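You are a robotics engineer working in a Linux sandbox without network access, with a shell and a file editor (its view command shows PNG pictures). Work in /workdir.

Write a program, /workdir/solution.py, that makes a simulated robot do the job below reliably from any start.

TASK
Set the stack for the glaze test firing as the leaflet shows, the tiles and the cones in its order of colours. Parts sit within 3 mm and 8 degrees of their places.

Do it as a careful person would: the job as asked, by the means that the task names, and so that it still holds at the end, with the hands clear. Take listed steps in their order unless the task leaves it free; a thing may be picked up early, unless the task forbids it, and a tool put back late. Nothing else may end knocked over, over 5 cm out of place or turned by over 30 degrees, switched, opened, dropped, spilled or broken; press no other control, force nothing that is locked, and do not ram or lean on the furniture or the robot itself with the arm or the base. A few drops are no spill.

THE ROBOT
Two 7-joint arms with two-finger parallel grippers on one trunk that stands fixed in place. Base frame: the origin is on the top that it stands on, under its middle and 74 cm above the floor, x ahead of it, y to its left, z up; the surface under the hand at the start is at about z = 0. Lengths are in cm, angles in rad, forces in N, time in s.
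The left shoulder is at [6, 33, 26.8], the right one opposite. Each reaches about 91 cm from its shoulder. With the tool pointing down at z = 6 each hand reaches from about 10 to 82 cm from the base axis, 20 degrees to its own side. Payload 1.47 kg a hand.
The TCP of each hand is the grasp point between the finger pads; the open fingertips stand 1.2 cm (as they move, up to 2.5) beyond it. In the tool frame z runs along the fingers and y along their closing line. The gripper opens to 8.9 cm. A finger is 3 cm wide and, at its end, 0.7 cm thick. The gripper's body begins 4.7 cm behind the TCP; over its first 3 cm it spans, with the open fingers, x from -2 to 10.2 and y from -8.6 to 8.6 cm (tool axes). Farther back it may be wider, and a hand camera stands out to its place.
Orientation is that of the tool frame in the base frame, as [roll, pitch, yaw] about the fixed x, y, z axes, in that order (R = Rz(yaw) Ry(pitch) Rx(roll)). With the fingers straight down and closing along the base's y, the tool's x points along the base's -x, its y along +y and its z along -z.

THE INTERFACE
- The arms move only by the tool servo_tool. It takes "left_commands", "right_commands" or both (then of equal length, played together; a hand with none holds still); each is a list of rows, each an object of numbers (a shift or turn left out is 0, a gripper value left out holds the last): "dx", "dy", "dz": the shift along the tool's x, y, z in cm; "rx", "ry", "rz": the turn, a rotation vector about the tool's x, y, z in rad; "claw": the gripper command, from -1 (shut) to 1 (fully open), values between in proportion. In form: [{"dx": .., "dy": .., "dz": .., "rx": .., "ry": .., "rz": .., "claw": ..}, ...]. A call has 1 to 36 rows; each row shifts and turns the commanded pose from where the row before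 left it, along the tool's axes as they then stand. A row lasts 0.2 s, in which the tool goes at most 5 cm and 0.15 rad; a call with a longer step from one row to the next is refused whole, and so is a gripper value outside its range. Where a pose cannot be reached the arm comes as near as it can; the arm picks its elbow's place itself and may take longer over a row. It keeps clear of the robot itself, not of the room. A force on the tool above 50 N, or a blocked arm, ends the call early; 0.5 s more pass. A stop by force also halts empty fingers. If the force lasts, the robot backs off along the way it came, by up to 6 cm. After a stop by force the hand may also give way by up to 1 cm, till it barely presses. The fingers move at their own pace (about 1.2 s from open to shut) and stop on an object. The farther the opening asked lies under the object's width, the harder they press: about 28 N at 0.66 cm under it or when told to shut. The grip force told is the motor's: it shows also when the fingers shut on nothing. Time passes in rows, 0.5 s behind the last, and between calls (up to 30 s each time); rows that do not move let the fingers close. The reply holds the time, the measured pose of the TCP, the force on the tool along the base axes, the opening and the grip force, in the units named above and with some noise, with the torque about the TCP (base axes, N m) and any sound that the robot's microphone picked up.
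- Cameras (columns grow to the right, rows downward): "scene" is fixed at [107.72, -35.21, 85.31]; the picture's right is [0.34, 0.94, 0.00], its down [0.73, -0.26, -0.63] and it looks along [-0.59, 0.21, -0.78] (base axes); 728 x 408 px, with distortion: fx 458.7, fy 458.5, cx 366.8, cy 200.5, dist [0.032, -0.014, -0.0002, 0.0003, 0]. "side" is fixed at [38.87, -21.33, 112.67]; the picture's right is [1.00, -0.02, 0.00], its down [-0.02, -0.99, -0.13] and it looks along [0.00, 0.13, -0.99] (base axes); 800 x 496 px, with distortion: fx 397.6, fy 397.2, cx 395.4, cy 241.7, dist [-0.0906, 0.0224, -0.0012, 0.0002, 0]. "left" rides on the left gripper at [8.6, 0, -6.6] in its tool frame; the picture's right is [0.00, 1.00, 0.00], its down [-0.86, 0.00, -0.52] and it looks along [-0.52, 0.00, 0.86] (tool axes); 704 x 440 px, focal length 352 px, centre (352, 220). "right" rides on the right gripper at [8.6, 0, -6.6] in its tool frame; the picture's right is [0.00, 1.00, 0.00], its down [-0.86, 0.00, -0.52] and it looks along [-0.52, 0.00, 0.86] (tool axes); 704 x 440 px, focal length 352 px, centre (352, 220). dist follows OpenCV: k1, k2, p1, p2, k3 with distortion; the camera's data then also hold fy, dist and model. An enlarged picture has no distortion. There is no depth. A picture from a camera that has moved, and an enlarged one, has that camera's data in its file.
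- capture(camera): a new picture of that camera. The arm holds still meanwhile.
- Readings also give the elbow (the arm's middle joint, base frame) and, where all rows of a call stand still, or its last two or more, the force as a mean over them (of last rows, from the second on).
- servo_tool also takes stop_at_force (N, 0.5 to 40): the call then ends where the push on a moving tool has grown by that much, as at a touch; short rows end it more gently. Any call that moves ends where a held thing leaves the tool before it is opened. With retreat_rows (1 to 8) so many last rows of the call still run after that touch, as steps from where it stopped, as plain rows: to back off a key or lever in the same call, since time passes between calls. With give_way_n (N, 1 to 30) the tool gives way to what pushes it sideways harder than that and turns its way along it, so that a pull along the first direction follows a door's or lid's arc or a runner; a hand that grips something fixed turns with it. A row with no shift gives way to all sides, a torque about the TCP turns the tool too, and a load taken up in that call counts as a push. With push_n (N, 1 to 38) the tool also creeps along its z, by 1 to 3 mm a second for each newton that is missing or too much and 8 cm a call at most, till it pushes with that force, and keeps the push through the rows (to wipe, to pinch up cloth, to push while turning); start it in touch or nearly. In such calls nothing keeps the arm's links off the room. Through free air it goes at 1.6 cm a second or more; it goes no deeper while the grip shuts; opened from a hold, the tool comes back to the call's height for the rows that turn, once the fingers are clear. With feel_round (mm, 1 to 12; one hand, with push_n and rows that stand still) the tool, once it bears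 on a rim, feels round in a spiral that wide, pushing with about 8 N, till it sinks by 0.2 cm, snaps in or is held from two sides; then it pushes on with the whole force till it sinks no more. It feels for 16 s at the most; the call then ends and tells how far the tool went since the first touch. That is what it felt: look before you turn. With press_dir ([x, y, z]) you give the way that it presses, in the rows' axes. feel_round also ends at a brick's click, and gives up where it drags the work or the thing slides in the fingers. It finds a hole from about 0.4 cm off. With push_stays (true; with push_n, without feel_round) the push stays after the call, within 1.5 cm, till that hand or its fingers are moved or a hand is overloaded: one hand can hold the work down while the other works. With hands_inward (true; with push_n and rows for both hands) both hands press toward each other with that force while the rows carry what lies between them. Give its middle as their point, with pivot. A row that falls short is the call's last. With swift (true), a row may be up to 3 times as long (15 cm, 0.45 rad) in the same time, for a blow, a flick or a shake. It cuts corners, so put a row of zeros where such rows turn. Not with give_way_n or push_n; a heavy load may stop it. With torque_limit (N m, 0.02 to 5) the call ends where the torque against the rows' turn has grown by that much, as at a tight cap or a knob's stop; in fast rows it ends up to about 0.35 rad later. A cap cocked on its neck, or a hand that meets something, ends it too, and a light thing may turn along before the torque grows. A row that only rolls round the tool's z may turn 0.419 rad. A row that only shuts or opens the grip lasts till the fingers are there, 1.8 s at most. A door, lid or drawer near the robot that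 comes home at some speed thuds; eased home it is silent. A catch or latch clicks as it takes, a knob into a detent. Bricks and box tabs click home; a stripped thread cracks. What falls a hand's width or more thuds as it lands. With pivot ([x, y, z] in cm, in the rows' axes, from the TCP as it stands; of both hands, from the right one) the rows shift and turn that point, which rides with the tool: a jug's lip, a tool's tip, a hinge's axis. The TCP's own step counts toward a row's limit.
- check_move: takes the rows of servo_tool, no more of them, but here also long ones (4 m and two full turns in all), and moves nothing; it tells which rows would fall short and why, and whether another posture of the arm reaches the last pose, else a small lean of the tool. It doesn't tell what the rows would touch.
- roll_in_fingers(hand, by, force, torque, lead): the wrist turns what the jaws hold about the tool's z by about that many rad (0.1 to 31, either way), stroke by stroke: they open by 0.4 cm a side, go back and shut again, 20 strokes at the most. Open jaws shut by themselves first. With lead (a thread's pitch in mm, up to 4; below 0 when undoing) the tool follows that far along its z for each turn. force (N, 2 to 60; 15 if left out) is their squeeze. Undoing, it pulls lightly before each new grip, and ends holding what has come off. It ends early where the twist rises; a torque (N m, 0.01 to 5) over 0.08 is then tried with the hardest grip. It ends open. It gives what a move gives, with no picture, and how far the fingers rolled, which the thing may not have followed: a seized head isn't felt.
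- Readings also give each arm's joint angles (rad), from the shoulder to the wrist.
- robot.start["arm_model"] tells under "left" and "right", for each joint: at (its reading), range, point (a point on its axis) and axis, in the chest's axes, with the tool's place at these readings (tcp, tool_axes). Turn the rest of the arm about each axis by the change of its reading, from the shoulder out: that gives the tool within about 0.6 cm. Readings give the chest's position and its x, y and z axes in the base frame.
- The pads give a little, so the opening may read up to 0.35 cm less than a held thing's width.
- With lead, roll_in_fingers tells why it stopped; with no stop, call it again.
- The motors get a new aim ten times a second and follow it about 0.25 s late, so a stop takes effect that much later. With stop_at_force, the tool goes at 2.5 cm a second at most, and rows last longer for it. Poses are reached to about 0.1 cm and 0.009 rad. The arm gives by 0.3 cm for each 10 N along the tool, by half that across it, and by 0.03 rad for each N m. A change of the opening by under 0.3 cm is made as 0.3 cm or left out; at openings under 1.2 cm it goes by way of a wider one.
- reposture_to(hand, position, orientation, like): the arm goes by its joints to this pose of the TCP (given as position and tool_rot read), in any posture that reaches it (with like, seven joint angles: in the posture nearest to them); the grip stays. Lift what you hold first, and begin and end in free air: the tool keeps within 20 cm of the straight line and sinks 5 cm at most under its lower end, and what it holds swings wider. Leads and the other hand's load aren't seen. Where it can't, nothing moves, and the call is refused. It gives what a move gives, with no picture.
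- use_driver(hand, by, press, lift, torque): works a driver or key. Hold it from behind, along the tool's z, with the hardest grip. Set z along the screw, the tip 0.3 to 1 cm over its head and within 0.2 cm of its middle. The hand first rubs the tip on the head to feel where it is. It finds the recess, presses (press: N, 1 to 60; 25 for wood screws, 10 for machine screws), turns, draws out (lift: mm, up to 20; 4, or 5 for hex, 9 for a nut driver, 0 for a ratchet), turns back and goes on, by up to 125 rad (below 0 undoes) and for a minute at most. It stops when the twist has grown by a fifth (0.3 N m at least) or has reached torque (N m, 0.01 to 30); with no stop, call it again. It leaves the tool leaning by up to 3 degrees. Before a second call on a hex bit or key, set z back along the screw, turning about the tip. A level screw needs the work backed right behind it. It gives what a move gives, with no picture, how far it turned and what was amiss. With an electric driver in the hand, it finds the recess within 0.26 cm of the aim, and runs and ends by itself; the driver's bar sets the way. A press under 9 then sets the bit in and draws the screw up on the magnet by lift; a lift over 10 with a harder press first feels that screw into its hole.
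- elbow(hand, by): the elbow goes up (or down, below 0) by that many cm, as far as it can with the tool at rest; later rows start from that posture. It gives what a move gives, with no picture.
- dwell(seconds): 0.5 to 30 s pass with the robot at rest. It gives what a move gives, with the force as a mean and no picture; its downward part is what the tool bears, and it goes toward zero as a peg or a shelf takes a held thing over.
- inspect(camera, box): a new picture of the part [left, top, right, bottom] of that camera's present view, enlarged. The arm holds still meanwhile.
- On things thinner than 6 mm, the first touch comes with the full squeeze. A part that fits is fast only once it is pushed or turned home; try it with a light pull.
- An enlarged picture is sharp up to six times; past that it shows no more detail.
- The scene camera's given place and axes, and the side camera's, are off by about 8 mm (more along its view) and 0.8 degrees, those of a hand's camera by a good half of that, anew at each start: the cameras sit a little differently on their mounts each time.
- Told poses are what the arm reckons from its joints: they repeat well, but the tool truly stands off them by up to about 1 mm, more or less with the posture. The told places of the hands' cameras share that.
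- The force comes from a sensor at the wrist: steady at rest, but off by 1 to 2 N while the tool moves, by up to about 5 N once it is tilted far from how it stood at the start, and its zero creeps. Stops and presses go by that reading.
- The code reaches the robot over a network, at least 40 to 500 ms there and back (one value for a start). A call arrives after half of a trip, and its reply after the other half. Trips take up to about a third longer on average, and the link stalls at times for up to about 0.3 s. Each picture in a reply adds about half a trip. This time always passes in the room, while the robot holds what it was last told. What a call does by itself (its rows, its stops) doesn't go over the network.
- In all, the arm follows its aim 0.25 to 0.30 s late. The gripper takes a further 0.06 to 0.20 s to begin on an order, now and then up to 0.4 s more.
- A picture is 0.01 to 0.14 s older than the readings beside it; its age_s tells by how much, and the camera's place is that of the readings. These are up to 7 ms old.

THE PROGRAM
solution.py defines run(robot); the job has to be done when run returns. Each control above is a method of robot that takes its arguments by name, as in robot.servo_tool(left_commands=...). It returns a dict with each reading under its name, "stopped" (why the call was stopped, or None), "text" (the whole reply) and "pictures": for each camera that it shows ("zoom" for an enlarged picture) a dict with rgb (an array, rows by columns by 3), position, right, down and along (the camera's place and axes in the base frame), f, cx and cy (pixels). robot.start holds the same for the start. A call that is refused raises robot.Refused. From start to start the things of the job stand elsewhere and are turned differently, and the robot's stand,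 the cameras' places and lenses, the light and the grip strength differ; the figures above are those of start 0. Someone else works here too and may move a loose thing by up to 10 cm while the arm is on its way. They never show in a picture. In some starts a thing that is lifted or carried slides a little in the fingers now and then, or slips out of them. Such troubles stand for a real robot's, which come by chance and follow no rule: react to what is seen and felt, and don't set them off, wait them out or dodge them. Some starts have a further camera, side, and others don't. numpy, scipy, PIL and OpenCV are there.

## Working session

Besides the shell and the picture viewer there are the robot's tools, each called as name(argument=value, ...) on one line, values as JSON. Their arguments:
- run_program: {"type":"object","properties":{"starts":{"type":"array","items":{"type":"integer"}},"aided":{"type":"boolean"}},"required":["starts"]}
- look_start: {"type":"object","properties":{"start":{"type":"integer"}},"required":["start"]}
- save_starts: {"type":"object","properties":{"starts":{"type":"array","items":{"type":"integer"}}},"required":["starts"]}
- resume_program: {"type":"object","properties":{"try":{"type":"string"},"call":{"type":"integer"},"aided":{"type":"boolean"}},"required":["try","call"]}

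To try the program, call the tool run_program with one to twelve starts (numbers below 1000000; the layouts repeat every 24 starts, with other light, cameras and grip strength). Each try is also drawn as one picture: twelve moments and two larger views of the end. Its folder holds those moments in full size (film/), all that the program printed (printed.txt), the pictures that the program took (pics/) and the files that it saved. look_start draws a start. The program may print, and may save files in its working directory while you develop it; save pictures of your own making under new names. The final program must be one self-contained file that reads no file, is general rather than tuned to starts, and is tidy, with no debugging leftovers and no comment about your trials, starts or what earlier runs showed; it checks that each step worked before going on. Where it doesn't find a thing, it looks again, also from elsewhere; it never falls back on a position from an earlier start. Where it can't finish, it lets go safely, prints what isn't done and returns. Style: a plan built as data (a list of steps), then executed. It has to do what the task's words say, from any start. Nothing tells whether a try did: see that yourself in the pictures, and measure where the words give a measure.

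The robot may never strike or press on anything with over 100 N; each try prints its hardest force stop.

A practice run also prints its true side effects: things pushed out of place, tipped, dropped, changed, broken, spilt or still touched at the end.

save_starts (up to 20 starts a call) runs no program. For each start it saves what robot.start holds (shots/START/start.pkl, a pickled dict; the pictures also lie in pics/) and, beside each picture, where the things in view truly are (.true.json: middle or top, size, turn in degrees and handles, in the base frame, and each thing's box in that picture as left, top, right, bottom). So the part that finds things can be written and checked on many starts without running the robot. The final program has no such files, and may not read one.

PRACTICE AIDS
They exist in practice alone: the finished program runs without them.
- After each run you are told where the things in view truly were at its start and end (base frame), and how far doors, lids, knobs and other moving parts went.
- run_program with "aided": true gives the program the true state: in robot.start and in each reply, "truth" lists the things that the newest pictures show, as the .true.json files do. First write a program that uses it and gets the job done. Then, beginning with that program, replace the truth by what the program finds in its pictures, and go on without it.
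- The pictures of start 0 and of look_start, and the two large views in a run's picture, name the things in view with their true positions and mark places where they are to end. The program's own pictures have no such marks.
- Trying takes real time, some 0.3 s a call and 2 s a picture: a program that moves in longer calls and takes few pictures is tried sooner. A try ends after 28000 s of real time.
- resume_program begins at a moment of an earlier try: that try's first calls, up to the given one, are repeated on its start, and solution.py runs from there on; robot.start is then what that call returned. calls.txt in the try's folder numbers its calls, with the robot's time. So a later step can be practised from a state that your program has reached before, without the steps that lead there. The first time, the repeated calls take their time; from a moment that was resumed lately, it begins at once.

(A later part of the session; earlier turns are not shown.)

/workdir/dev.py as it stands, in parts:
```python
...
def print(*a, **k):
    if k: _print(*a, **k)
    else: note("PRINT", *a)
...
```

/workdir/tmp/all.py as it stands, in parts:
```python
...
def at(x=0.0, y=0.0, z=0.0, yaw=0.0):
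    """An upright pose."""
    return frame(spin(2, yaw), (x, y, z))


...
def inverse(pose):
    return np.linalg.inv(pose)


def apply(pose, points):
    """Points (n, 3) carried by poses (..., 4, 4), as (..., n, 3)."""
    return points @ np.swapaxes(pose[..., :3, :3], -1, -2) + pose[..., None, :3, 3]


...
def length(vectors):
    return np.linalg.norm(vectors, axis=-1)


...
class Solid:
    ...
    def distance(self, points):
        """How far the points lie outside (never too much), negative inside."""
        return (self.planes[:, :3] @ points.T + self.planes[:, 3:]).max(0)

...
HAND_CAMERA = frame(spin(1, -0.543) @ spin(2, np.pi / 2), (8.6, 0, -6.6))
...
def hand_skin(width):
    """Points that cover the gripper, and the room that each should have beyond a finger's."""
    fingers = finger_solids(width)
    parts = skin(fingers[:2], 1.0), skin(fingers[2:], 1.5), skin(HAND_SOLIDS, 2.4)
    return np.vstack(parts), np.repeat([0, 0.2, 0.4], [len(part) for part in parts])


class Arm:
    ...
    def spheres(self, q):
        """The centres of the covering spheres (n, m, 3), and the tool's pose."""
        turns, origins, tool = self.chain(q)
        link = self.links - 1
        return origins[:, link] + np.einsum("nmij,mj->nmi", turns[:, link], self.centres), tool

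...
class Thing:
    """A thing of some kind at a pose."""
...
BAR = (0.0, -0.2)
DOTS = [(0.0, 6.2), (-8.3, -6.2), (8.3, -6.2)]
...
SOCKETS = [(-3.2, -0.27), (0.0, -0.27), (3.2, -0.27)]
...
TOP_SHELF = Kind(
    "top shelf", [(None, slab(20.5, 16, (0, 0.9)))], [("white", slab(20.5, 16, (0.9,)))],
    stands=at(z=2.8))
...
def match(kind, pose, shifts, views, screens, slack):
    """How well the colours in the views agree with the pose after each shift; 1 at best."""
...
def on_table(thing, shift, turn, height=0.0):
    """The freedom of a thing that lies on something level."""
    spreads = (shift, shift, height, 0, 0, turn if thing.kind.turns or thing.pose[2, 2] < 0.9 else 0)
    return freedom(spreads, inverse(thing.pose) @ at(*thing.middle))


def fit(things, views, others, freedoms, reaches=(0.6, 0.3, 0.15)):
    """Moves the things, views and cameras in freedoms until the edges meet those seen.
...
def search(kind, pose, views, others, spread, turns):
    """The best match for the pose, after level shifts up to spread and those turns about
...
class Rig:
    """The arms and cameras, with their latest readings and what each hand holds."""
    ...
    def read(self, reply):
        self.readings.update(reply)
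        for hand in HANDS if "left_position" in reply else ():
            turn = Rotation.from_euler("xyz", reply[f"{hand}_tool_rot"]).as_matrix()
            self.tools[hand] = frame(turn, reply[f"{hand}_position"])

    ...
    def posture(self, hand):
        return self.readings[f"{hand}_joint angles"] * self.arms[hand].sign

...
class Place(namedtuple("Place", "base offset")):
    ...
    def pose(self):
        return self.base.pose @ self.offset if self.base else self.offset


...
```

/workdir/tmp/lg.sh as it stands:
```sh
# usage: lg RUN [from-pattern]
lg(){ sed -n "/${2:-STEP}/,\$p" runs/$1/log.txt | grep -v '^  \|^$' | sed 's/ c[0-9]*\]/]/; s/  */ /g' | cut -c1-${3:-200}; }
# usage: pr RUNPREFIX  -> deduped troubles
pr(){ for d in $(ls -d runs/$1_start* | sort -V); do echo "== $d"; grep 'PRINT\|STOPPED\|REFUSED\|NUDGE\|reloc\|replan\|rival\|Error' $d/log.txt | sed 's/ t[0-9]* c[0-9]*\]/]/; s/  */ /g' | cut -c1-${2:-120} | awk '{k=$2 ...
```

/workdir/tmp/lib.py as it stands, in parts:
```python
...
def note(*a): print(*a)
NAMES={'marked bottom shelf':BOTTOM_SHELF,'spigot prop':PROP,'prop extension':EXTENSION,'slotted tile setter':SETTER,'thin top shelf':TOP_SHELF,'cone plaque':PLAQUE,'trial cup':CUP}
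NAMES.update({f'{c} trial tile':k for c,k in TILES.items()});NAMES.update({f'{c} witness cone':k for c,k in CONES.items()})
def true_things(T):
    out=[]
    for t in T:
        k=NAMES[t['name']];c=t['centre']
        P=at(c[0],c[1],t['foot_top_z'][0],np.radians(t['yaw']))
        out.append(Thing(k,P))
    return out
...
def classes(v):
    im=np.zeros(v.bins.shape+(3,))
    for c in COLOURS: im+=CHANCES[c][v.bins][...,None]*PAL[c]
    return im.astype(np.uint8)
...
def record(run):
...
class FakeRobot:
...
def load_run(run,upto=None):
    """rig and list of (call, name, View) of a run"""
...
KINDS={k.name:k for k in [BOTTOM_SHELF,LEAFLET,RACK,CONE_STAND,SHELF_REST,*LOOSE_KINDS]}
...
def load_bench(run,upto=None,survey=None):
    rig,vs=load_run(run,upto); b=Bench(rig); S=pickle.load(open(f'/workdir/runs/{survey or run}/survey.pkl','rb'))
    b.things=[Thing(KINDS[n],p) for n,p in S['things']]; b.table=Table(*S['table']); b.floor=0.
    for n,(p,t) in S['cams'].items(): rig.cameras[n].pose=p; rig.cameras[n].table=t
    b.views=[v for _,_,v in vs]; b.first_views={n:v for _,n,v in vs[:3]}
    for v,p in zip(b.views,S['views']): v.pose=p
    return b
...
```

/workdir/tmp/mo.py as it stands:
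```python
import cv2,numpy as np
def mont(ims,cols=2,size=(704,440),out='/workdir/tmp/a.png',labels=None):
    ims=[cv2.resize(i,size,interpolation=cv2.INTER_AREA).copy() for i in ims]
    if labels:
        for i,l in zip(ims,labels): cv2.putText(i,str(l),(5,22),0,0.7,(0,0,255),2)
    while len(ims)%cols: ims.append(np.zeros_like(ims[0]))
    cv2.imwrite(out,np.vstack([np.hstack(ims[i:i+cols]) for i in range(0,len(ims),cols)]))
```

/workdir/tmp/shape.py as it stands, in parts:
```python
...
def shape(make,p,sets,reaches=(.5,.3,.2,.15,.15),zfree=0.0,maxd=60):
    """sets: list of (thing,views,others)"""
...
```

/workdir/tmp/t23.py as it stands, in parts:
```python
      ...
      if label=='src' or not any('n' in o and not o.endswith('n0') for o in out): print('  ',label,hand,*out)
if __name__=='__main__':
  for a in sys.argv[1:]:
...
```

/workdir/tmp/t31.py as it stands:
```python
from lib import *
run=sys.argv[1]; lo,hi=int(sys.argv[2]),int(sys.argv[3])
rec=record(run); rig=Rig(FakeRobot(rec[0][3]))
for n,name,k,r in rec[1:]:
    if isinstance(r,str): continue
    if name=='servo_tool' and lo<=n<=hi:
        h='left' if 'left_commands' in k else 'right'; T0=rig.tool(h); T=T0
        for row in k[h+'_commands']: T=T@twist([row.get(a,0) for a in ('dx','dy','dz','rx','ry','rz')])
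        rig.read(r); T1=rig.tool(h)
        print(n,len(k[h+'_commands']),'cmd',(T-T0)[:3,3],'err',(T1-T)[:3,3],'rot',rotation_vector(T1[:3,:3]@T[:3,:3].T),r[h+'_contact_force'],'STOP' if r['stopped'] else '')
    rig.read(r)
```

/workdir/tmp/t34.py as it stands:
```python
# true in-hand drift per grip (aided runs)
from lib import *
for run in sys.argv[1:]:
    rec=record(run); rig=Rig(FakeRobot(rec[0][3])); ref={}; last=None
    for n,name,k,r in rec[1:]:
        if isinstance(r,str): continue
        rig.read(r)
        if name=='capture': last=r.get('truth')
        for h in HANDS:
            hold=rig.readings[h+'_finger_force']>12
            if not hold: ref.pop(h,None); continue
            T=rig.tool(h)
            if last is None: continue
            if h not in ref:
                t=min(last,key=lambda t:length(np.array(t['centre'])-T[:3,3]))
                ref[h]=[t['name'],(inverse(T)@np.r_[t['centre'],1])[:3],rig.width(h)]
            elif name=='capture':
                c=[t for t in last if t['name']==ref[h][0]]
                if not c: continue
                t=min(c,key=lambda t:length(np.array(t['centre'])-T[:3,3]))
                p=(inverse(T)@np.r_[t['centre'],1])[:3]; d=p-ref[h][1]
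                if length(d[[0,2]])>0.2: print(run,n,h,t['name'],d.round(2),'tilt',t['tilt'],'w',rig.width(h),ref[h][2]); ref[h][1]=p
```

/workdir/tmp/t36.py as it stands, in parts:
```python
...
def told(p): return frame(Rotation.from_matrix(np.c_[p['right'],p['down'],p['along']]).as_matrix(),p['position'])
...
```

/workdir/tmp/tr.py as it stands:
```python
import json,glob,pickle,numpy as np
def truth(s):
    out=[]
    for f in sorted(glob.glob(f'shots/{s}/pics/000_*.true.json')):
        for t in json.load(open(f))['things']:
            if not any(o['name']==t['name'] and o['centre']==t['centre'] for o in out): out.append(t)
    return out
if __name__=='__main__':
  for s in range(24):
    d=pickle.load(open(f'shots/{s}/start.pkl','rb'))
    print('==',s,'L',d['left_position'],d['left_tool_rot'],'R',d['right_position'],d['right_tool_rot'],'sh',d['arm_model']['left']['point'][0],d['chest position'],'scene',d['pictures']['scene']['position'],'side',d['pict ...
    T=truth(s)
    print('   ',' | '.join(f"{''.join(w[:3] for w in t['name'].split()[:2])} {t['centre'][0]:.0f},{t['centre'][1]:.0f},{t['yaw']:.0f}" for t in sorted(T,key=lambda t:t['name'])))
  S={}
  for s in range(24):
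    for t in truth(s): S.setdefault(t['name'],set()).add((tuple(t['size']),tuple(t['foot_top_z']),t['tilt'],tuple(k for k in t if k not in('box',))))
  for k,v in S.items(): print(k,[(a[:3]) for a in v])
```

```bash
cd /workdir && cat runs/016_start7/printed.txt | cut -c1-200; tail -2 runs/016_start7/calls.txt | cut -c1-200; . tmp/lg.sh; lg 016_start9 'STEP blue' 130 | head -32; for s in 0 4; do lg 016_start$s 'STEP blue' 130 | grep 'down\|DONE.*tile'| cut -c1-45 | head -9; done
```

```text
sim 703 real 1434 cpu 89 calls 364
363 702.8 s reposture_to
364 703.0 s capture
[65 t135] STEP blue tile right 1 direct
[66 t138] make way left [4.] [12.]
[71 t148] track blue tile 0.82 0.92 80 [-0.02 -0.02] ERR[-0.01 -0.02 -0.02] 0.1
[73 t150] track blue tile 0.66 0.85 67 [0.04 0. ] ERR[ 0.03 -0.02 -0.02] 0.1
[75 t154] gripped 0.8 21.9 [ 0.02 0.01 -0.04] [0.4, 0.3, 0.0]
[76 t154] memorise 0.73 26 [-0. -0.03 -0. ] [ 0. 0. -0.001] ERR[ 0.02 -0.01 -0.04] 0.1
[77 t158] put right 1 1
[80 t162] in hand [0.85, 0.88, 0.88, 0.88] [-0.02 0. -0.04] [-0. 0.05 0. ] ERR[ 0.2 -0. -0.04] 0.4
[80 t162] refine setter 0.85 105 [-0.04 -0.1 ] ERR[0.02 0.04 0. ] 0.4
[80 t162] hover 0 [-0.33 -0.09]
[82 t167] in hand [0.89, 0.88, 0.88, 0.66] [-0. 0. 0.] [-0. -0. -0.] ERR[0.14 0.04 0.03] 0.5
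[82 t167] refine setter 0.84 154 [-0.01 -0. ] ERR[0.01 0.04 0. ] 0.7
[82 t167] hover 1 [-0.03 -0.02]
[83 t171] down (0, 0) 1.28 True [0.1, 0.1, -0.9]
[85 t176] down (0.2, 0) 0.06 True [0.3, 0.3, 0.2]
[88 t181] refine blue tile 0.83 80 [-0.28 -0.03] ERR[ 0.05 0.01 -0.02] -0.6
[88 t181] refine setter 0.72 165 [-0.18 0.02] ERR[0.23 0.06 0. ] -0.1
[88 t181] DONE blue tile [0.29 0.01]
[88 t181] STEP blue tile right 1 direct
[91 t183] track blue tile 0.67 0.79 81 [-0.02 0.02] ERR[ 0.03 0.02 -0.02] -0.6
[93 t186] track blue tile 0.54 0.81 80 [-0.01 0.01] ERR[ 0.03 0.03 -0.02] -0.2
[95 t190] gripped 0.8 21.7 [ 0.04 0.04 -0.04] [0.5, -0.1, -0.4]
[96 t190] memorise 0.84 51 [-0. -0.03 -0. ] [-0.001 -0. -0.001] ERR[ 0.05 0.05 -0.03] 0.0
[97 t195] put right 1 1
[99 t196] in hand [0.9, 0.88, 0.88, 0.88] [-0. -0. -0.] [-0. 0. -0.] ERR[ 0.05 0.06 -0.03] -0.0
[99 t196] refine setter 0.72 107 [-0.04 0. ] ERR[0.19 0.06 0. ] -0.2
[99 t196] hover 0 [-0.06 -0.02]
[101 t200] in hand [0.92, 0.91, 0.91, 0.91] [-0. 0. 0.] [0. 0. 0.] ERR[-0.02 0.03 -0. ] -0.0
[101 t200] refine setter 0.85 150 [-0.24 0. ] ERR[-0.05 0.06 0. ] -0.3
[101 t200] hover 1 [-0.22 0.01]
[103 t202] in hand [0.9, 0.89, 0.89, 0.89] [0. 0. 0.] [0. 0. 0.] ERR[0.06 0.05 0. ] 0.0
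[103 t202] refine setter 0.85 197 [0. 0.] ERR[-0.05 0.06 0. ] -0.3
[69 t131] down (0, 0) -0.03 True [0.6, -0.9, 
[72 t135] DONE blue tile [0.06 0. ]
[87 t162] down (0, 0) 0.01 True [0.6, 0.2, -0
[90 t166] DONE green tile [0.02 0. ]
[105 t192] down (0, 0) -0.11 True [-0.1, -0.2
[108 t196] DONE red tile [0.11 0.01]
[124 t227] down (0, 0) 0.01 True [-0.1, 0.3, 
[75 t152] down (0, 0) 0.12 True [0.0, 0.0, 0.
[78 t156] DONE blue tile [0.06 0. ]
[92 t184] down (0, 0) -0.01 True [0.0, -0.4, 
[95 t188] DONE green tile [0.05 0. ]
[109 t216] down (0, 0) -0.0 True [-0.2, 0.0, 
[112 t220] DONE red tile [0.05 0. ]
[128 t252] down (0, 0) 0.02 True [-0.2, -0.2,
[146 t283] down (0, 0) 0.01 True [-0.4, -0.8,
[164 t316] down (0, 0) 0.03 True [-0.1, -0.5,
```

```bash
cd /workdir && python tmp/t34.py 016_start{0,1,2,3,4,5,6,7,8,9,10,11} | grep -v 'top shelf \[.* 4\.[0-9]* *2\.' | cut -c5-100 | head -30; cat > tmp/ev.py <<'E'
# true errors (shelf frame) of parts at each DONE line of aided runs: ev.py RUNPREFIX [name filter]
from lib import *
import re
def errors(T):
    B=[t for t in T if t['name'].startswith('marked')][0]; P=at(*B['centre'][:2],0,np.radians(B['yaw'])); out={}
    G=[('setter',BAR,2.6),('blue',(-4.9,-.2),5.2),('green',BAR,5.2),('red',(4.9,-.2),5.2)]+[('spigot',d,4.6) for d in DOTS]+[('extension',d,8) for d in DOTS]+[('top shelf',(0,0),9.9),('plaque',(-2,-3.6),11.1),('cup',(2,3),13)]+[(c,(-2+s[0],-3.87),13.9) for c,s in zip(('yellow','pink','grey'),SOCKETS)]
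    for i,(n,p,z) in enumerate(G):
        for t in T:
            if n in t['name']:
                c=np.array(t['centre'])
                if 'cone' in t['name'] and 'plaque' not in t['name']: c=c-(at(yaw=np.radians(t['yaw']))@at(yaw=CY))[:3,1]*.26
                e=(inverse(P)@np.r_[c,1])[:3]-(*p,z)
                if length(e)<1.5: out[n+(str(DOTS.index(p)+1) if p in DOTS else '')]=e
    return out
CY=0
if __name__=='__main__':
  for d in sorted(glob.glob(f'/workdir/runs/{sys.argv[1]}_start*'),key=lambda s:int(s.split('start')[-1])):
    run=d.split('/')[-1]; R={n:r for n,_,_,r in record(run) if not isinstance(r,str)}; row=[]
    for l in open(d+'/log.txt'):
        m=re.match(r'\[(\d+).*DONE (.*?) \[',l)
        if m and re.search(sys.argv[2],m[2]):
            T=R[int(m[1])].get('truth')
            if T:
                E=errors(T); ks=[k for k in E if re.search(sys.argv[3],k)]
                row.append(m[2][:5]+':'+' '.join('%+.2f,%+.2f'%tuple(E[k][:2]) for k in ks))
    print(run[4:],' | '.join(row))
E
python tmp/ev.py 016 'setter|tile' setter
```

```text
start1 122 right spigot prop [0.16 0.02 0.14] tilt 0 w 3.0 3.0
start1 124 right spigot prop [-0.16 -0.07 -0.13] tilt 0 w 3.0 3.0
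start3 215 left prop extension [-0.25  0.17  0.1 ] tilt 0 w 2.88 2.92
start5 166 left spigot prop [-0.12 -0.    0.35] tilt 1 w 2.97 2.97
start5 207 right prop extension [-0.04  0.07  0.3 ] tilt 0 w 2.87 2.87
start5 346 right grey witness cone [ 0.24 -0.04 -0.03] tilt 2 w 1.57 1.57
start5 364 right spigot prop [10.01 -7.81 19.8 ] tilt 0 w 5.21 5.21
start5 366 right spigot prop [-0.18  0.07 -8.57] tilt 0 w 5.21 5.21
start7 254 left thin top shelf [0.61 0.09 0.04] tilt 1 w 0.92 0.92
start7 350 left red trial tile [-21.02 -31.07  14.65] tilt 0 w 5.32 5.32
start7 352 left red trial tile [ 0.54  0.23 -8.39] tilt 0 w 5.32 5.32
start8 266 right yellow witness cone [-24.82 -10.98  34.43] tilt 0 w 0.93 3.55
start8 269 right yellow witness cone [1.49 4.16 0.17] tilt 0 w 0.93 3.55
start8 290 right cone plaque [-0.22 -0.12 -0.02] tilt 0 w 3.6 3.6
start10 263 right thin top shelf [ 0.16 -4.41  2.38] tilt 1 w 0.93 3.0
start10 368 right spigot prop [ 5.69 14.42 25.16] tilt 0 w 5.29 5.29
start10 370 right spigot prop [13.49 -3.01 -0.94] tilt 0 w 5.29 5.29
start0 sette:-0.01,+0.00 | blue :+0.20,+0.09 | green:+0.10,+0.10 | red t:+0.10,+0.10
start1 sette:+0.02,+0.00 | blue :+0.02,+0.00 | green:+0.02,+0.00 | red t:+0.02,+0.00
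start2 sette:+0.02,+0.00 | blue :+0.22,+0.02 | green:+0.22,+0.02 | red t:+0.23,-0.08
start3 sette:+0.06,+0.01 | blue :+0.06,+0.01 | green:+0.06,+0.01 | red t:+0.06,+0.01
start4 sette:-0.09,-0.00 | blue :-0.19,-0.01 | green:-0.19,-0.01 | red t:-0.19,-0.01
start5 sette:-0.00,+0.00 | blue :-0.00,+0.00 | green:-0.10,+0.00 | red t:-0.20,+0.10
start6 sette:-0.01,-0.10 | blue :-0.01,-0.10 | green:-0.00,+0.00 | red t:+0.09,-0.10
start7 sette:-0.00,+0.00 | blue :-0.00,+0.00 | green:+0.10,-0.00 | red t:-0.00,+0.00
start8 sette:-0.04,-0.02 | blue :-0.01,-0.12 | green:-0.01,-0.12 | red t:-0.01,-0.12
start9 sette:+0.00,-0.00 | blue :-0.40,-0.00 | blue :-0.50,-0.00
start10 sette:+0.00,-0.00 | blue :-0.10,-0.00 | green:+0.00,-0.00 | red t:+0.00,-0.00
start11 sette:+0.02,+0.10 | blue :+0.12,+0.13 | green:+0.12,+0.13 | red t:+0.12,+0.13
```

```bash
cd /workdir && . tmp/lg.sh; for s in 0 2; do lg 016_start$s 'STEP blue' 125 | sed -n 2,16p | grep -v 'hover\|put\|way'; done; lg 016_start5 'STEP red' 125 | sed -n 2,14p | grep -v 'hover\|put\|way'
```

```text
[58 t108] track blue tile 0.79 0.87 77 [-0.03 -0.05] ERR[-0.08 -0.03 -0.02] 0.6
[60 t110] track blue tile 0.6 0.81 63 [-0.03 0.03] ERR[-0.11 0.01 -0.02] 0.4
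[62 t116] gripped 0.82 27.1 [-0.06 -0.02 0.1 ] [0.0, -0.5, 2.0]
[63 t116] memorise 0.58 20 [-0. 0.01 -0. ] [-0. -0. 0.001] ERR[-0.2 -0.06 -0.04] 0.3
[66 t122] in hand [0.77, 0.84, 0.84, 0.57] [ 0. -0.01 0.02] [-0.001 -0.017 -0.002] ERR[ 0.01 -0.2 -0.07] 0.2
[66 t122] refine setter 0.88 131 [ 0.02 -0.02] ERR[-0.05 -0.05 0. ] -0.1
[68 t126] in hand [0.81, 0.83, 0.83, 0.56] [ 0.01 -0.01 0.03] [-0.001 0. -0.001] ERR[-0.07 -0.2 -0.08] 0.2
[68 t126] refine setter 0.86 241 [-0.02 0. ] ERR[-0.07 -0.05 0. ] -0.1
[69 t131] down (0, 0) -0.03 True [0.6, -0.9, 0.6]
[72 t135] refine blue tile 0.62 85 [-0.04 0.11] ERR[-0.05 -0.13 -0.02] -0.2
[72 t135] refine setter 0.81 98 [-0. 0.16] ERR[ 0.03 -0.09 0. ] -0.2
[58 t130] track blue tile 0.81 0.92 82 [-0.1 -0.07] ERR[-0.07 -0. -0.02] -0.1
[60 t132] track blue tile 0.68 0.88 76 [0.01 0.03] ERR[-0.06 0.02 -0.02] 0.1
[62 t138] gripped 0.8 27.9 [ 0.02 0. -0.06] [0.3, 0.2, 0.5]
[63 t138] memorise 0.75 26 [ 0. -0.01 0. ] [-0. -0. -0.] ERR[-0.08 0.05 -0.01] -0.0
[67 t147] in hand [0.82, 0.88, 0.88, 0.68] [-0.02 0.01 -0.05] [0.001 0.057 0.002] ERR[-0.09 0.01 0.07] -0.2
[67 t147] refine setter 0.93 155 [0. 0.] ERR[-0.02 -0.04 0. ] 0.1
[69 t152] in hand [0.9, 0.88, 0.88, 0.66] [-0. -0. 0.] [-0. 0. -0.] ERR[-0.16 -0.05 0.07] -0.1
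[69 t152] refine setter 0.94 264 [-0.01 0. ] ERR[-0.03 -0.03 0. ] 0.1
[70 t158] down (0, 0) 0.18 True [0.0, 0.0, 0.6]
[73 t163] refine blue tile 0.94 123 [ 0.27 -0.04] ERR[ 0.05 -0.04 -0.02] -0.4
[73 t163] refine setter 0.92 118 [0.19 0.02] ERR[-0.04 -0.01 0. ] 0.1
[73 t163] DONE blue tile [0.03 0.01]
[89 t165] track red tile 0.65 0.94 79 [-0.05 -0.01] ERR[-0.12 -0.09 -0.02] -0.1
[91 t167] track red tile 0.48 0.91 79 [ 0.01 -0.01] ERR[-0.11 -0.1 -0.02] -0.3
[93 t172] gripped 0.8 28.1 [ 0.02 -0.05 -0.06] [-0.1, -0.4, 0.2]
[94 t172] memorise 0.81 51 [-0. 0.03 -0. ] [ 0.001 -0. 0.001] ERR[-0.09 -0.1 -0.03] -0.2
[97 t177] in hand [0.93, 0.92, 0.93, 0.92] [ 0. -0. 0.] [-0. -0. -0.] ERR[-0.01 -0.09 -0.06] -0.1
[97 t177] refine setter 0.84 96 [0.07 0. ] ERR[ 0.06 -0.03 0. ] 0.2
[99 t182] in hand [0.92, 0.93, 0.93, 0.93] [-0.01 -0. -0.01] [-0.001 0.01 -0.001] ERR[-0.01 -0.11 -0.05] 0.4
[99 t182] refine setter 0.79 144 [-0.07 0. ] ERR[-0. -0.03 0. ] -0.5
[100 t187] down (0, 0) 0.01 True [-0.1, 0.1, 1.1]
[103 t192] refine red tile 0.77 67 [-0.01 0.07] ERR[-0.1 -0.03 -0.02] -0.7
```

```bash
cd /workdir && for n in 1 2 3; do python tmp/ev.py 016 "prop $n|extension $n" "spigot$n" | awk '{printf "%s  ", $0} NR%3==0{print ""}' | sed 's/prop ://g; s/exten://g; s/start//g'; echo; done; python tmp/ev.py 016 'plaque|cone' 'plaque' | grep :; python tmp/ev.py 016 'top|cup' 'top|cup' | grep :;  python tmp/ev.py 016 'cone' 'yellow|pink|grey' | grep :
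```

```text
0 -0.09,-0.09  1 +0.04,+0.05 | +0.04,+0.05  2 +0.06,-0.06 | +0.06,-0.06  
3 -0.02,+0.04 | -0.02,+0.04 | -0.24,+0.08  4 +0.18,+0.01 | +0.18,+0.01  5 +0.01,+0.00 | +0.11,-0.10 | +0.01,-0.10  
6 -0.09,-0.10 | +0.01,-0.10  7 +0.01,-0.10 | +0.01,-0.10  8 -0.02,+0.04 | +0.08,+0.06  
9   10 +0.00,-0.10 | -0.10,-0.10  11  | +0.10,+0.01 | +0.13,-0.09  

0   1 -0.01,+0.04 | -0.01,+0.04  2 +0.01,-0.10 | +0.01,-0.10  
3 -0.06,+0.16 | -0.16,+0.13  4 +0.01,+0.01 | +0.01,+0.01  5 -0.01,+0.04 | -0.11,+0.05  
6 -0.01,-0.16 | -0.01,-0.16  7 +0.09,-0.06 | +0.19,-0.06  8 +0.06,+0.09 | +0.06,+0.09  
9   10 +0.10,-0.00 | +0.10,-0.10  11 +0.05,+0.02  

0   1 +0.01,+0.07  2 +0.09,+0.04 | +0.19,+0.05  
3 -0.05,-0.07 | -0.08,+0.03  4 -0.08,+0.08 | -0.09,+0.18  5 -0.11,-0.04 | -0.11,-0.04  
6 +0.09,+0.05 | +0.09,+0.05  7 -0.01,+0.05 | +0.09,+0.05  8 +0.04,-0.04 | +0.04,-0.04  
9   10 +0.10,-0.00 | +0.10,-0.00 | +0.10,-0.00  11 -0.03,-0.09  

start2 plaqu:-0.02,-0.13 | yello:+0.17,-0.01 | yello:+0.37,+0.01
start5 plaqu: | plaqu: | yello: | pink : | grey :
start7 plaqu:+0.04,+0.03 | yello:+0.04,+0.03 | pink :+0.04,+0.03 | grey :+0.14,+0.13
start8 plaqu:-0.21,+0.05 | plaqu:-0.08,-0.01 | yello:-0.18,-0.04
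start10 plaqu: | yello: | pink : | grey :
start2 top s:+0.00,-0.00
start3 top s:+0.07,+0.12 | top s:+0.07,+0.12
start5 top s:+0.00,+0.10 | cup:+0.00,+0.10
start7 top s:+0.10,-0.00 | cup:+0.10,-0.00
start8 top s:-0.00,+0.00
start10 top s:+0.10,+0.10 | cup:+0.00,+0.10 | cup:+0.00,+0.10
start2 yello:+0.22,-0.07 | yello:+0.30,+0.14
start5 yello: | pink : | grey :
start7 yello:-0.05,-0.01 | pink :+0.05,-0.01 +0.06,+0.04 | grey :+0.16,+0.09 +0.16,+0.14 +0.24,+0.08
start8 yello:-0.08,-0.16
start10 yello: | pink : | grey :
```

```bash
cd /workdir && ls runs/016_start7/film | tr '\n' ' '; python -c "
import cv2; im=cv2.imread('runs/016_start7/film.png'); print(im.shape); h=im.shape[0]; cv2.imwrite('tmp/a.png', im[int(h*0.56):])"
```

```text
00_0s.png 01_31s.png 02_70s.png 03_104s.png 04_138s.png 05_176s.png 06_222s.png 07_279s.png 08_352s.png 09_464s.png 10_578s.png 11_703s.png (1000, 1280, 3)
```

View /workdir/tmp/a.png

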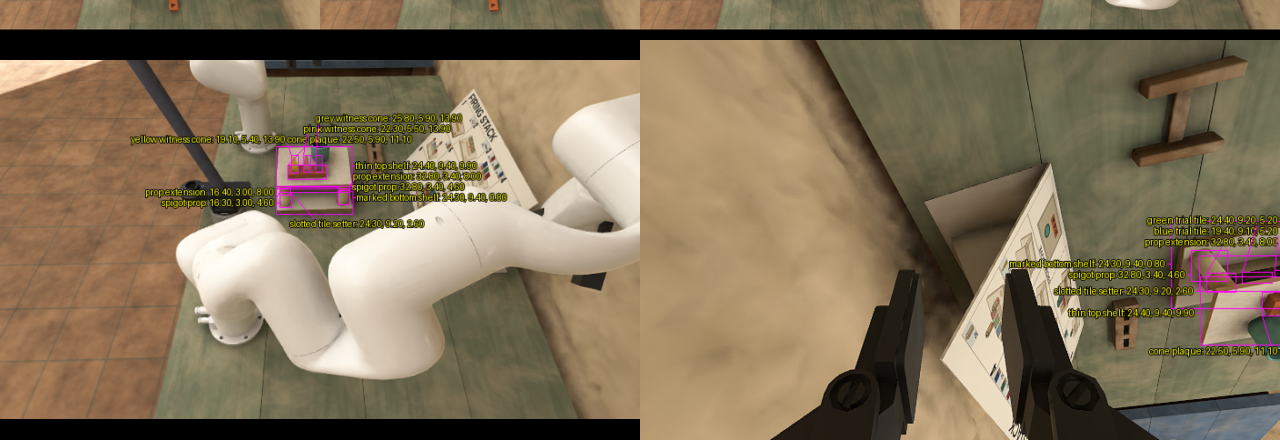

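```bash
cd /workdir
. tmp/lg.sh; lg 016_start0 'STEP prop' 120 | sed -n 17,24p; lg 016_start1 'STEP ext' 120 | grep -B7 -m1 'falls short'; python tmp/t31.py 016_start1 204 208 | cut -c1-150; python tmp/t31.py 016_start11 180 183 | cut -c1-150; grep -h 'REFUSED' -A0 runs/016_*/log.txt | wc -l; python - <<'E'
import sys; sys.path.insert(0,'/workdir/tmp')
from lib import *
for run,n in(('016_start1',207),('016_start11',182)):
    r=[r for m,_,_,r in record(run) if m==n and not isinstance(r,str)][0]; print([l for l in r['text'].split('\n') if 'left_j' in l or 'left_pos' in l or 'left_tool' in l or not l.startswith(('left_','right','chest','t:'))])
E
```

```text
[127 t231] DONE prop 1 [0.1 0. ]
[127 t231] STEP prop left 4 direct
[131 t240] track prop 0.56 0.85 129 [-0.06 0.1 ] ERR[-0.1 0.1 -0.08] 0.0
[133 t242] track prop 0.04 0.28 72 [ 0.62 -1.35] ERR[ 0.52 -1.25 -0.08] 0.0
[133 t242] prop []
[133 t242] PRINT prop 2: the prop is not where it was.
[134 t245] cover 0 1.0
[137 t251] cover 1 0.497
[198 t353] down (0, 0) -0.02 True [0.6, -0.1, 1.0]
[201 t357] refine extension 0.88 86 [-0.05 0.01] ERR[-0. 0.07 0. ] 0.0
[201 t357] DONE extension 2 [0. 0.01]
[201 t357] PRINT prop 2: no way to reach the prop 2.
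[201 t357] PRINT prop 2: no way to reach the prop 2.
[201 t357] STEP extension left 13 direct
[205 t370] track extension 0.84 0.9 98 [0.09 0.08] ERR[0.13 0.08 0. ] 0.0
[208 t373] PRINT extension 3: the left hand falls short.
206 6 cmd [-1.179 -4.699 -4.951] err [0.269 0.969 1.101] rot [0.    0.001 0.001] [0.2, 0.8, -0.4] 
207 1 cmd [-0.271 -0.962 -1.065] err [0.311 0.872 0.925] rot [ 0.001 -0.003 -0.001] [0.2, 0.8, -0.1] 
208 1 cmd [-0.311 -0.872 -0.925] err [0.311 0.872 0.925] rot [ 0.001 -0.003 -0.001] [0.1, 0.6, -0.1] 
181 6 cmd [-4.266 -2.49  -4.957] err [1.076 0.57  1.297] rot [0.001 0.002 0.001] [-0.7, -0.4, -0.2] 
182 2 cmd [-1.072 -0.598 -1.255] err [0.972 0.608 1.145] rot [-0.    -0.002 -0.001] [-0.7, -0.3, -0.2] 
183 2 cmd [-0.972 -0.608 -1.145] err [0.972 0.618 1.145] rot [-0.    -0.002 -0.001] [-0.7, -0.3, -0.2] 
25
['left_position: [8.8, 42.54, 6.77]', 'left_tool_rot: [-3.138, -0.784, -1.836]', 'left_joint angles: [-0.068, -0.698, -1.388, 2.829, -0.527, 1.433, -2.592]', "left hand out of reach, approached as far as the arm can: row 1 (row 1: the arm would meet the robot's body; short by 1.4 cm and 0.0 rad)", "left joints allow a turn about the tool's z of: [0.0, -0.349]"]
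['left_position: [14.04, 40.92, 6.99]', 'left_tool_rot: [-3.14, -0.784, -2.62]', 'left_joint angles: [0.73, -1.066, -1.511, 2.745, -0.763, 1.709, -2.417]', "left hand out of reach, approached as far as the arm can: row 1 (row 1: the arm would meet the robot's body; short by 0.8 cm and 0.0 rad)", "left joints allow a turn about the tool's z of: [0.0, -0.873]"]
```

```bash
cd /workdir && cat > tmp/t38.py <<'E'
from lib import *
run=sys.argv[1]; calls=list(map(int,sys.argv[2:]))
b=load_bench(run,max(calls)); _,vs=load_run(run,max(calls)); ims=[]
for (n,cam,_),v in zip(vs,b.views):
    if n in calls: ims+=[v.rgb[...,::-1],classes(v)]
mont(ims,2,(528,330))
E
python tmp/t38.py 016_start0 131 133; python - <<'E'
import sys; sys.path.insert(0,'/workdir/tmp')
from lib import *
for run,n in(('016_start1',208),('016_start11',183)):
    rec=record(run); rig=Rig(FakeRobot(rec[0][3])); rig.read([r for m,_,_,r in rec if m==n and not isinstance(r,str)][0]); a=rig.arms['left']; q=rig.posture('left')
    c,T=a.spheres(q[None]); d=length((c[0]-a.shoulder)[:,:2])
    print(q, [(a.links[i],c[0,i].round(1),d[i].round(1),a.radii[i]) for i in np.argsort(d)[:12] if a.links[i]>4]); print(a.column[0].distance(apply(T[0],hand_skin(4.4)[0])).min(), a.column[2].distance(apply(T[0],hand_skin(4.4)[0])).min())
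E
```

```text
[ 0.068 -0.698  1.388  2.829  0.527  1.433  2.592] [(7, array([ 8.6, 41.9, 19.2]), 9.3, 2.4), (7, array([ 7.3, 42.9,  6.8]), 10.0, 3.0), (7, array([10.2, 42.1,  6.8]), 10.0, 3.0), (7, array([ 9.6, 45.6, 18.5]), 13.1, 2.4), (7, array([ 5.2, 46.7, 10. ]), 13.8, 3.2), (7, array([13.9, 44.4, 10. ]), 13.9, 3.2)]
1.6345127343815378 4.153940750066798
[-0.73  -1.066  1.51   2.745  0.763  1.709  2.417] [(7, array([13.5, 40.6, 19.4]), 10.7, 2.4), (7, array([14.8, 39.6,  7. ]), 11.0, 3.0), (7, array([13.3, 42.2,  7. ]), 11.8, 3.0), (7, array([19.1, 38.6, 10.2]), 14.2, 3.2), (7, array([16.8, 42.5, 18.7]), 14.4, 2.4), (7, array([14.6, 46.4, 10.2]), 15.9, 3.2), (7, array([18.4, 43.4, 12. ]), 16.1, 5.5)]
2.683172134442902 5.433818097764579
```

View /workdir/tmp/a.png

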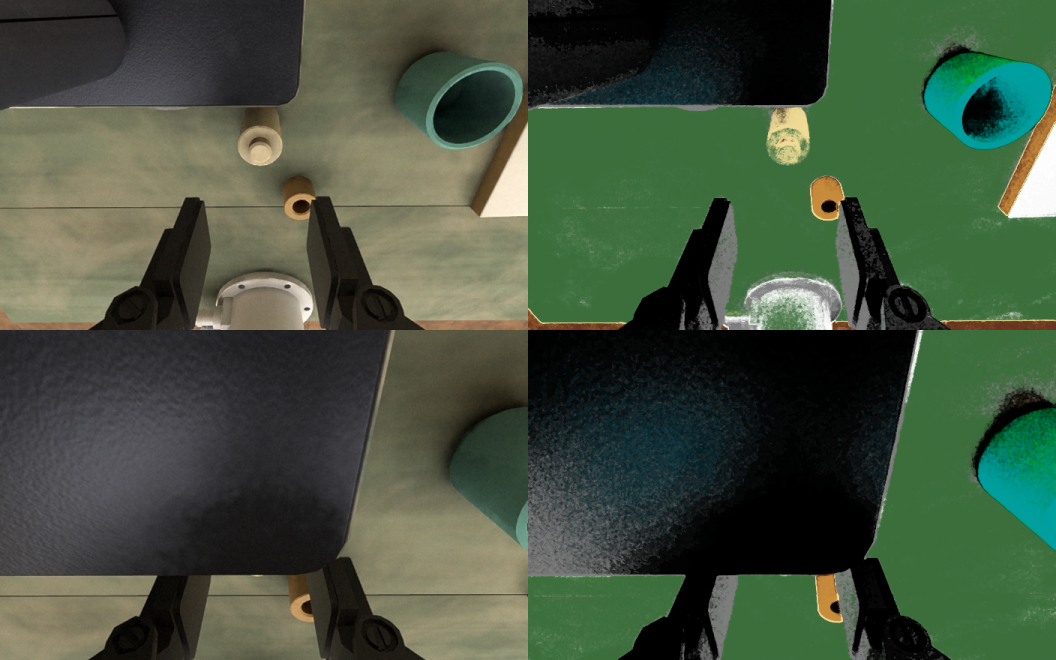

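```bash
cd /workdir
cat > tmp/t39.py <<'E'
# absolute in-hand x bias at put-entry views, per kind
from lib import *
import re,collections
out=collections.defaultdict(list)
for s in map(int,sys.argv[2:]):
    run=f'{sys.argv[1]}_start{s}'; L=open(f'/workdir/runs/{run}/log.txt').read().split('\n'); todo=[]
    for i,l in enumerate(L):
        if ' STEP ' in l: m=re.search(r'STEP (.*) (left|right)',l); kind,hand=KINDS[m[1]],m[2]
        if 'hover 0' in l and kind is not TOP_SHELF: todo.append((int(l[1:].split()[0]),kind,hand))
    b=load_bench(run); rig=b.rig; _,vs=load_run(run); V={n:v for (n,_,_),v in zip(vs,b.views)}; R={n:r for n,_,_,r in record(run) if not isinstance(r,str)}
    for n,kind,hand in todo:
        v=V[n]; T=v.told@inverse(HAND_CAMERA); TT=[t for t in R[n]['truth'] if NAMES.get(t['name']) is kind]
        if not TT: continue
        me=min(true_things(TT),key=lambda t:length(t.middle-T[:3,3]))
        if length(me.middle-T[:3,3])>5: continue
        if kind.turns==3:
            c=[Thing(kind,me.pose@at(yaw=a)@at(y=-.26)) for a in (0,2.094,4.189)]; me=min(c,key=lambda t:-abs(t.pose[:3,1]@T[:3,1])); 
        P=me.pose; sup=fit([me],[v],[],{me:on_table(me,.2,.02)},(.3,.15,.15))[me]
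        ahead=T[:3,0]*(1,1,0); ahead/=length(ahead)
        out[kind.name.split()[-1]].append(((me.pose-P)[:3,3]@ahead,(me.pose-P)[:3,3]@T[:3,1],sup.share))
for k,v in out.items(): print(k,len(v),np.mean(v,0),np.std(v,0))
E
(python tmp/t39.py 016 0 1 2 3 4 5 > tmp/o1 &  python tmp/t39.py 016 6 7 8 10 11 > tmp/o2; wait; cat tmp/o1 tmp/o2)
```

```text
setter 6 [-0.044 -0.018  0.889] [0.053 0.047 0.031]
tile 18 [-0.031 -0.014  0.791] [0.062 0.077 0.042]
prop 16 [-0.072 -0.016  0.603] [0.078 0.047 0.045]
extension 15 [-0.029 -0.024  0.654] [0.071 0.07  0.066]
plaque 2 [-0.14  -0.012  0.767] [0.129 0.024 0.027]
cone 5 [0.07  0.014 0.463] [0.171 0.079 0.219]
setter 5 [ 0.006 -0.015  0.896] [0.019 0.052 0.03 ]
tile 15 [-0.02   0.003  0.812] [0.056 0.061 0.034]
prop 15 [-0.041 -0.019  0.651] [0.077 0.044 0.056]
extension 13 [-0.079 -0.005  0.675] [0.088 0.068 0.065]
plaque 3 [-0.083  0.005  0.742] [0.076 0.052 0.068]
cone 7 [0.03  0.019 0.484] [0.149 0.108 0.254]
```

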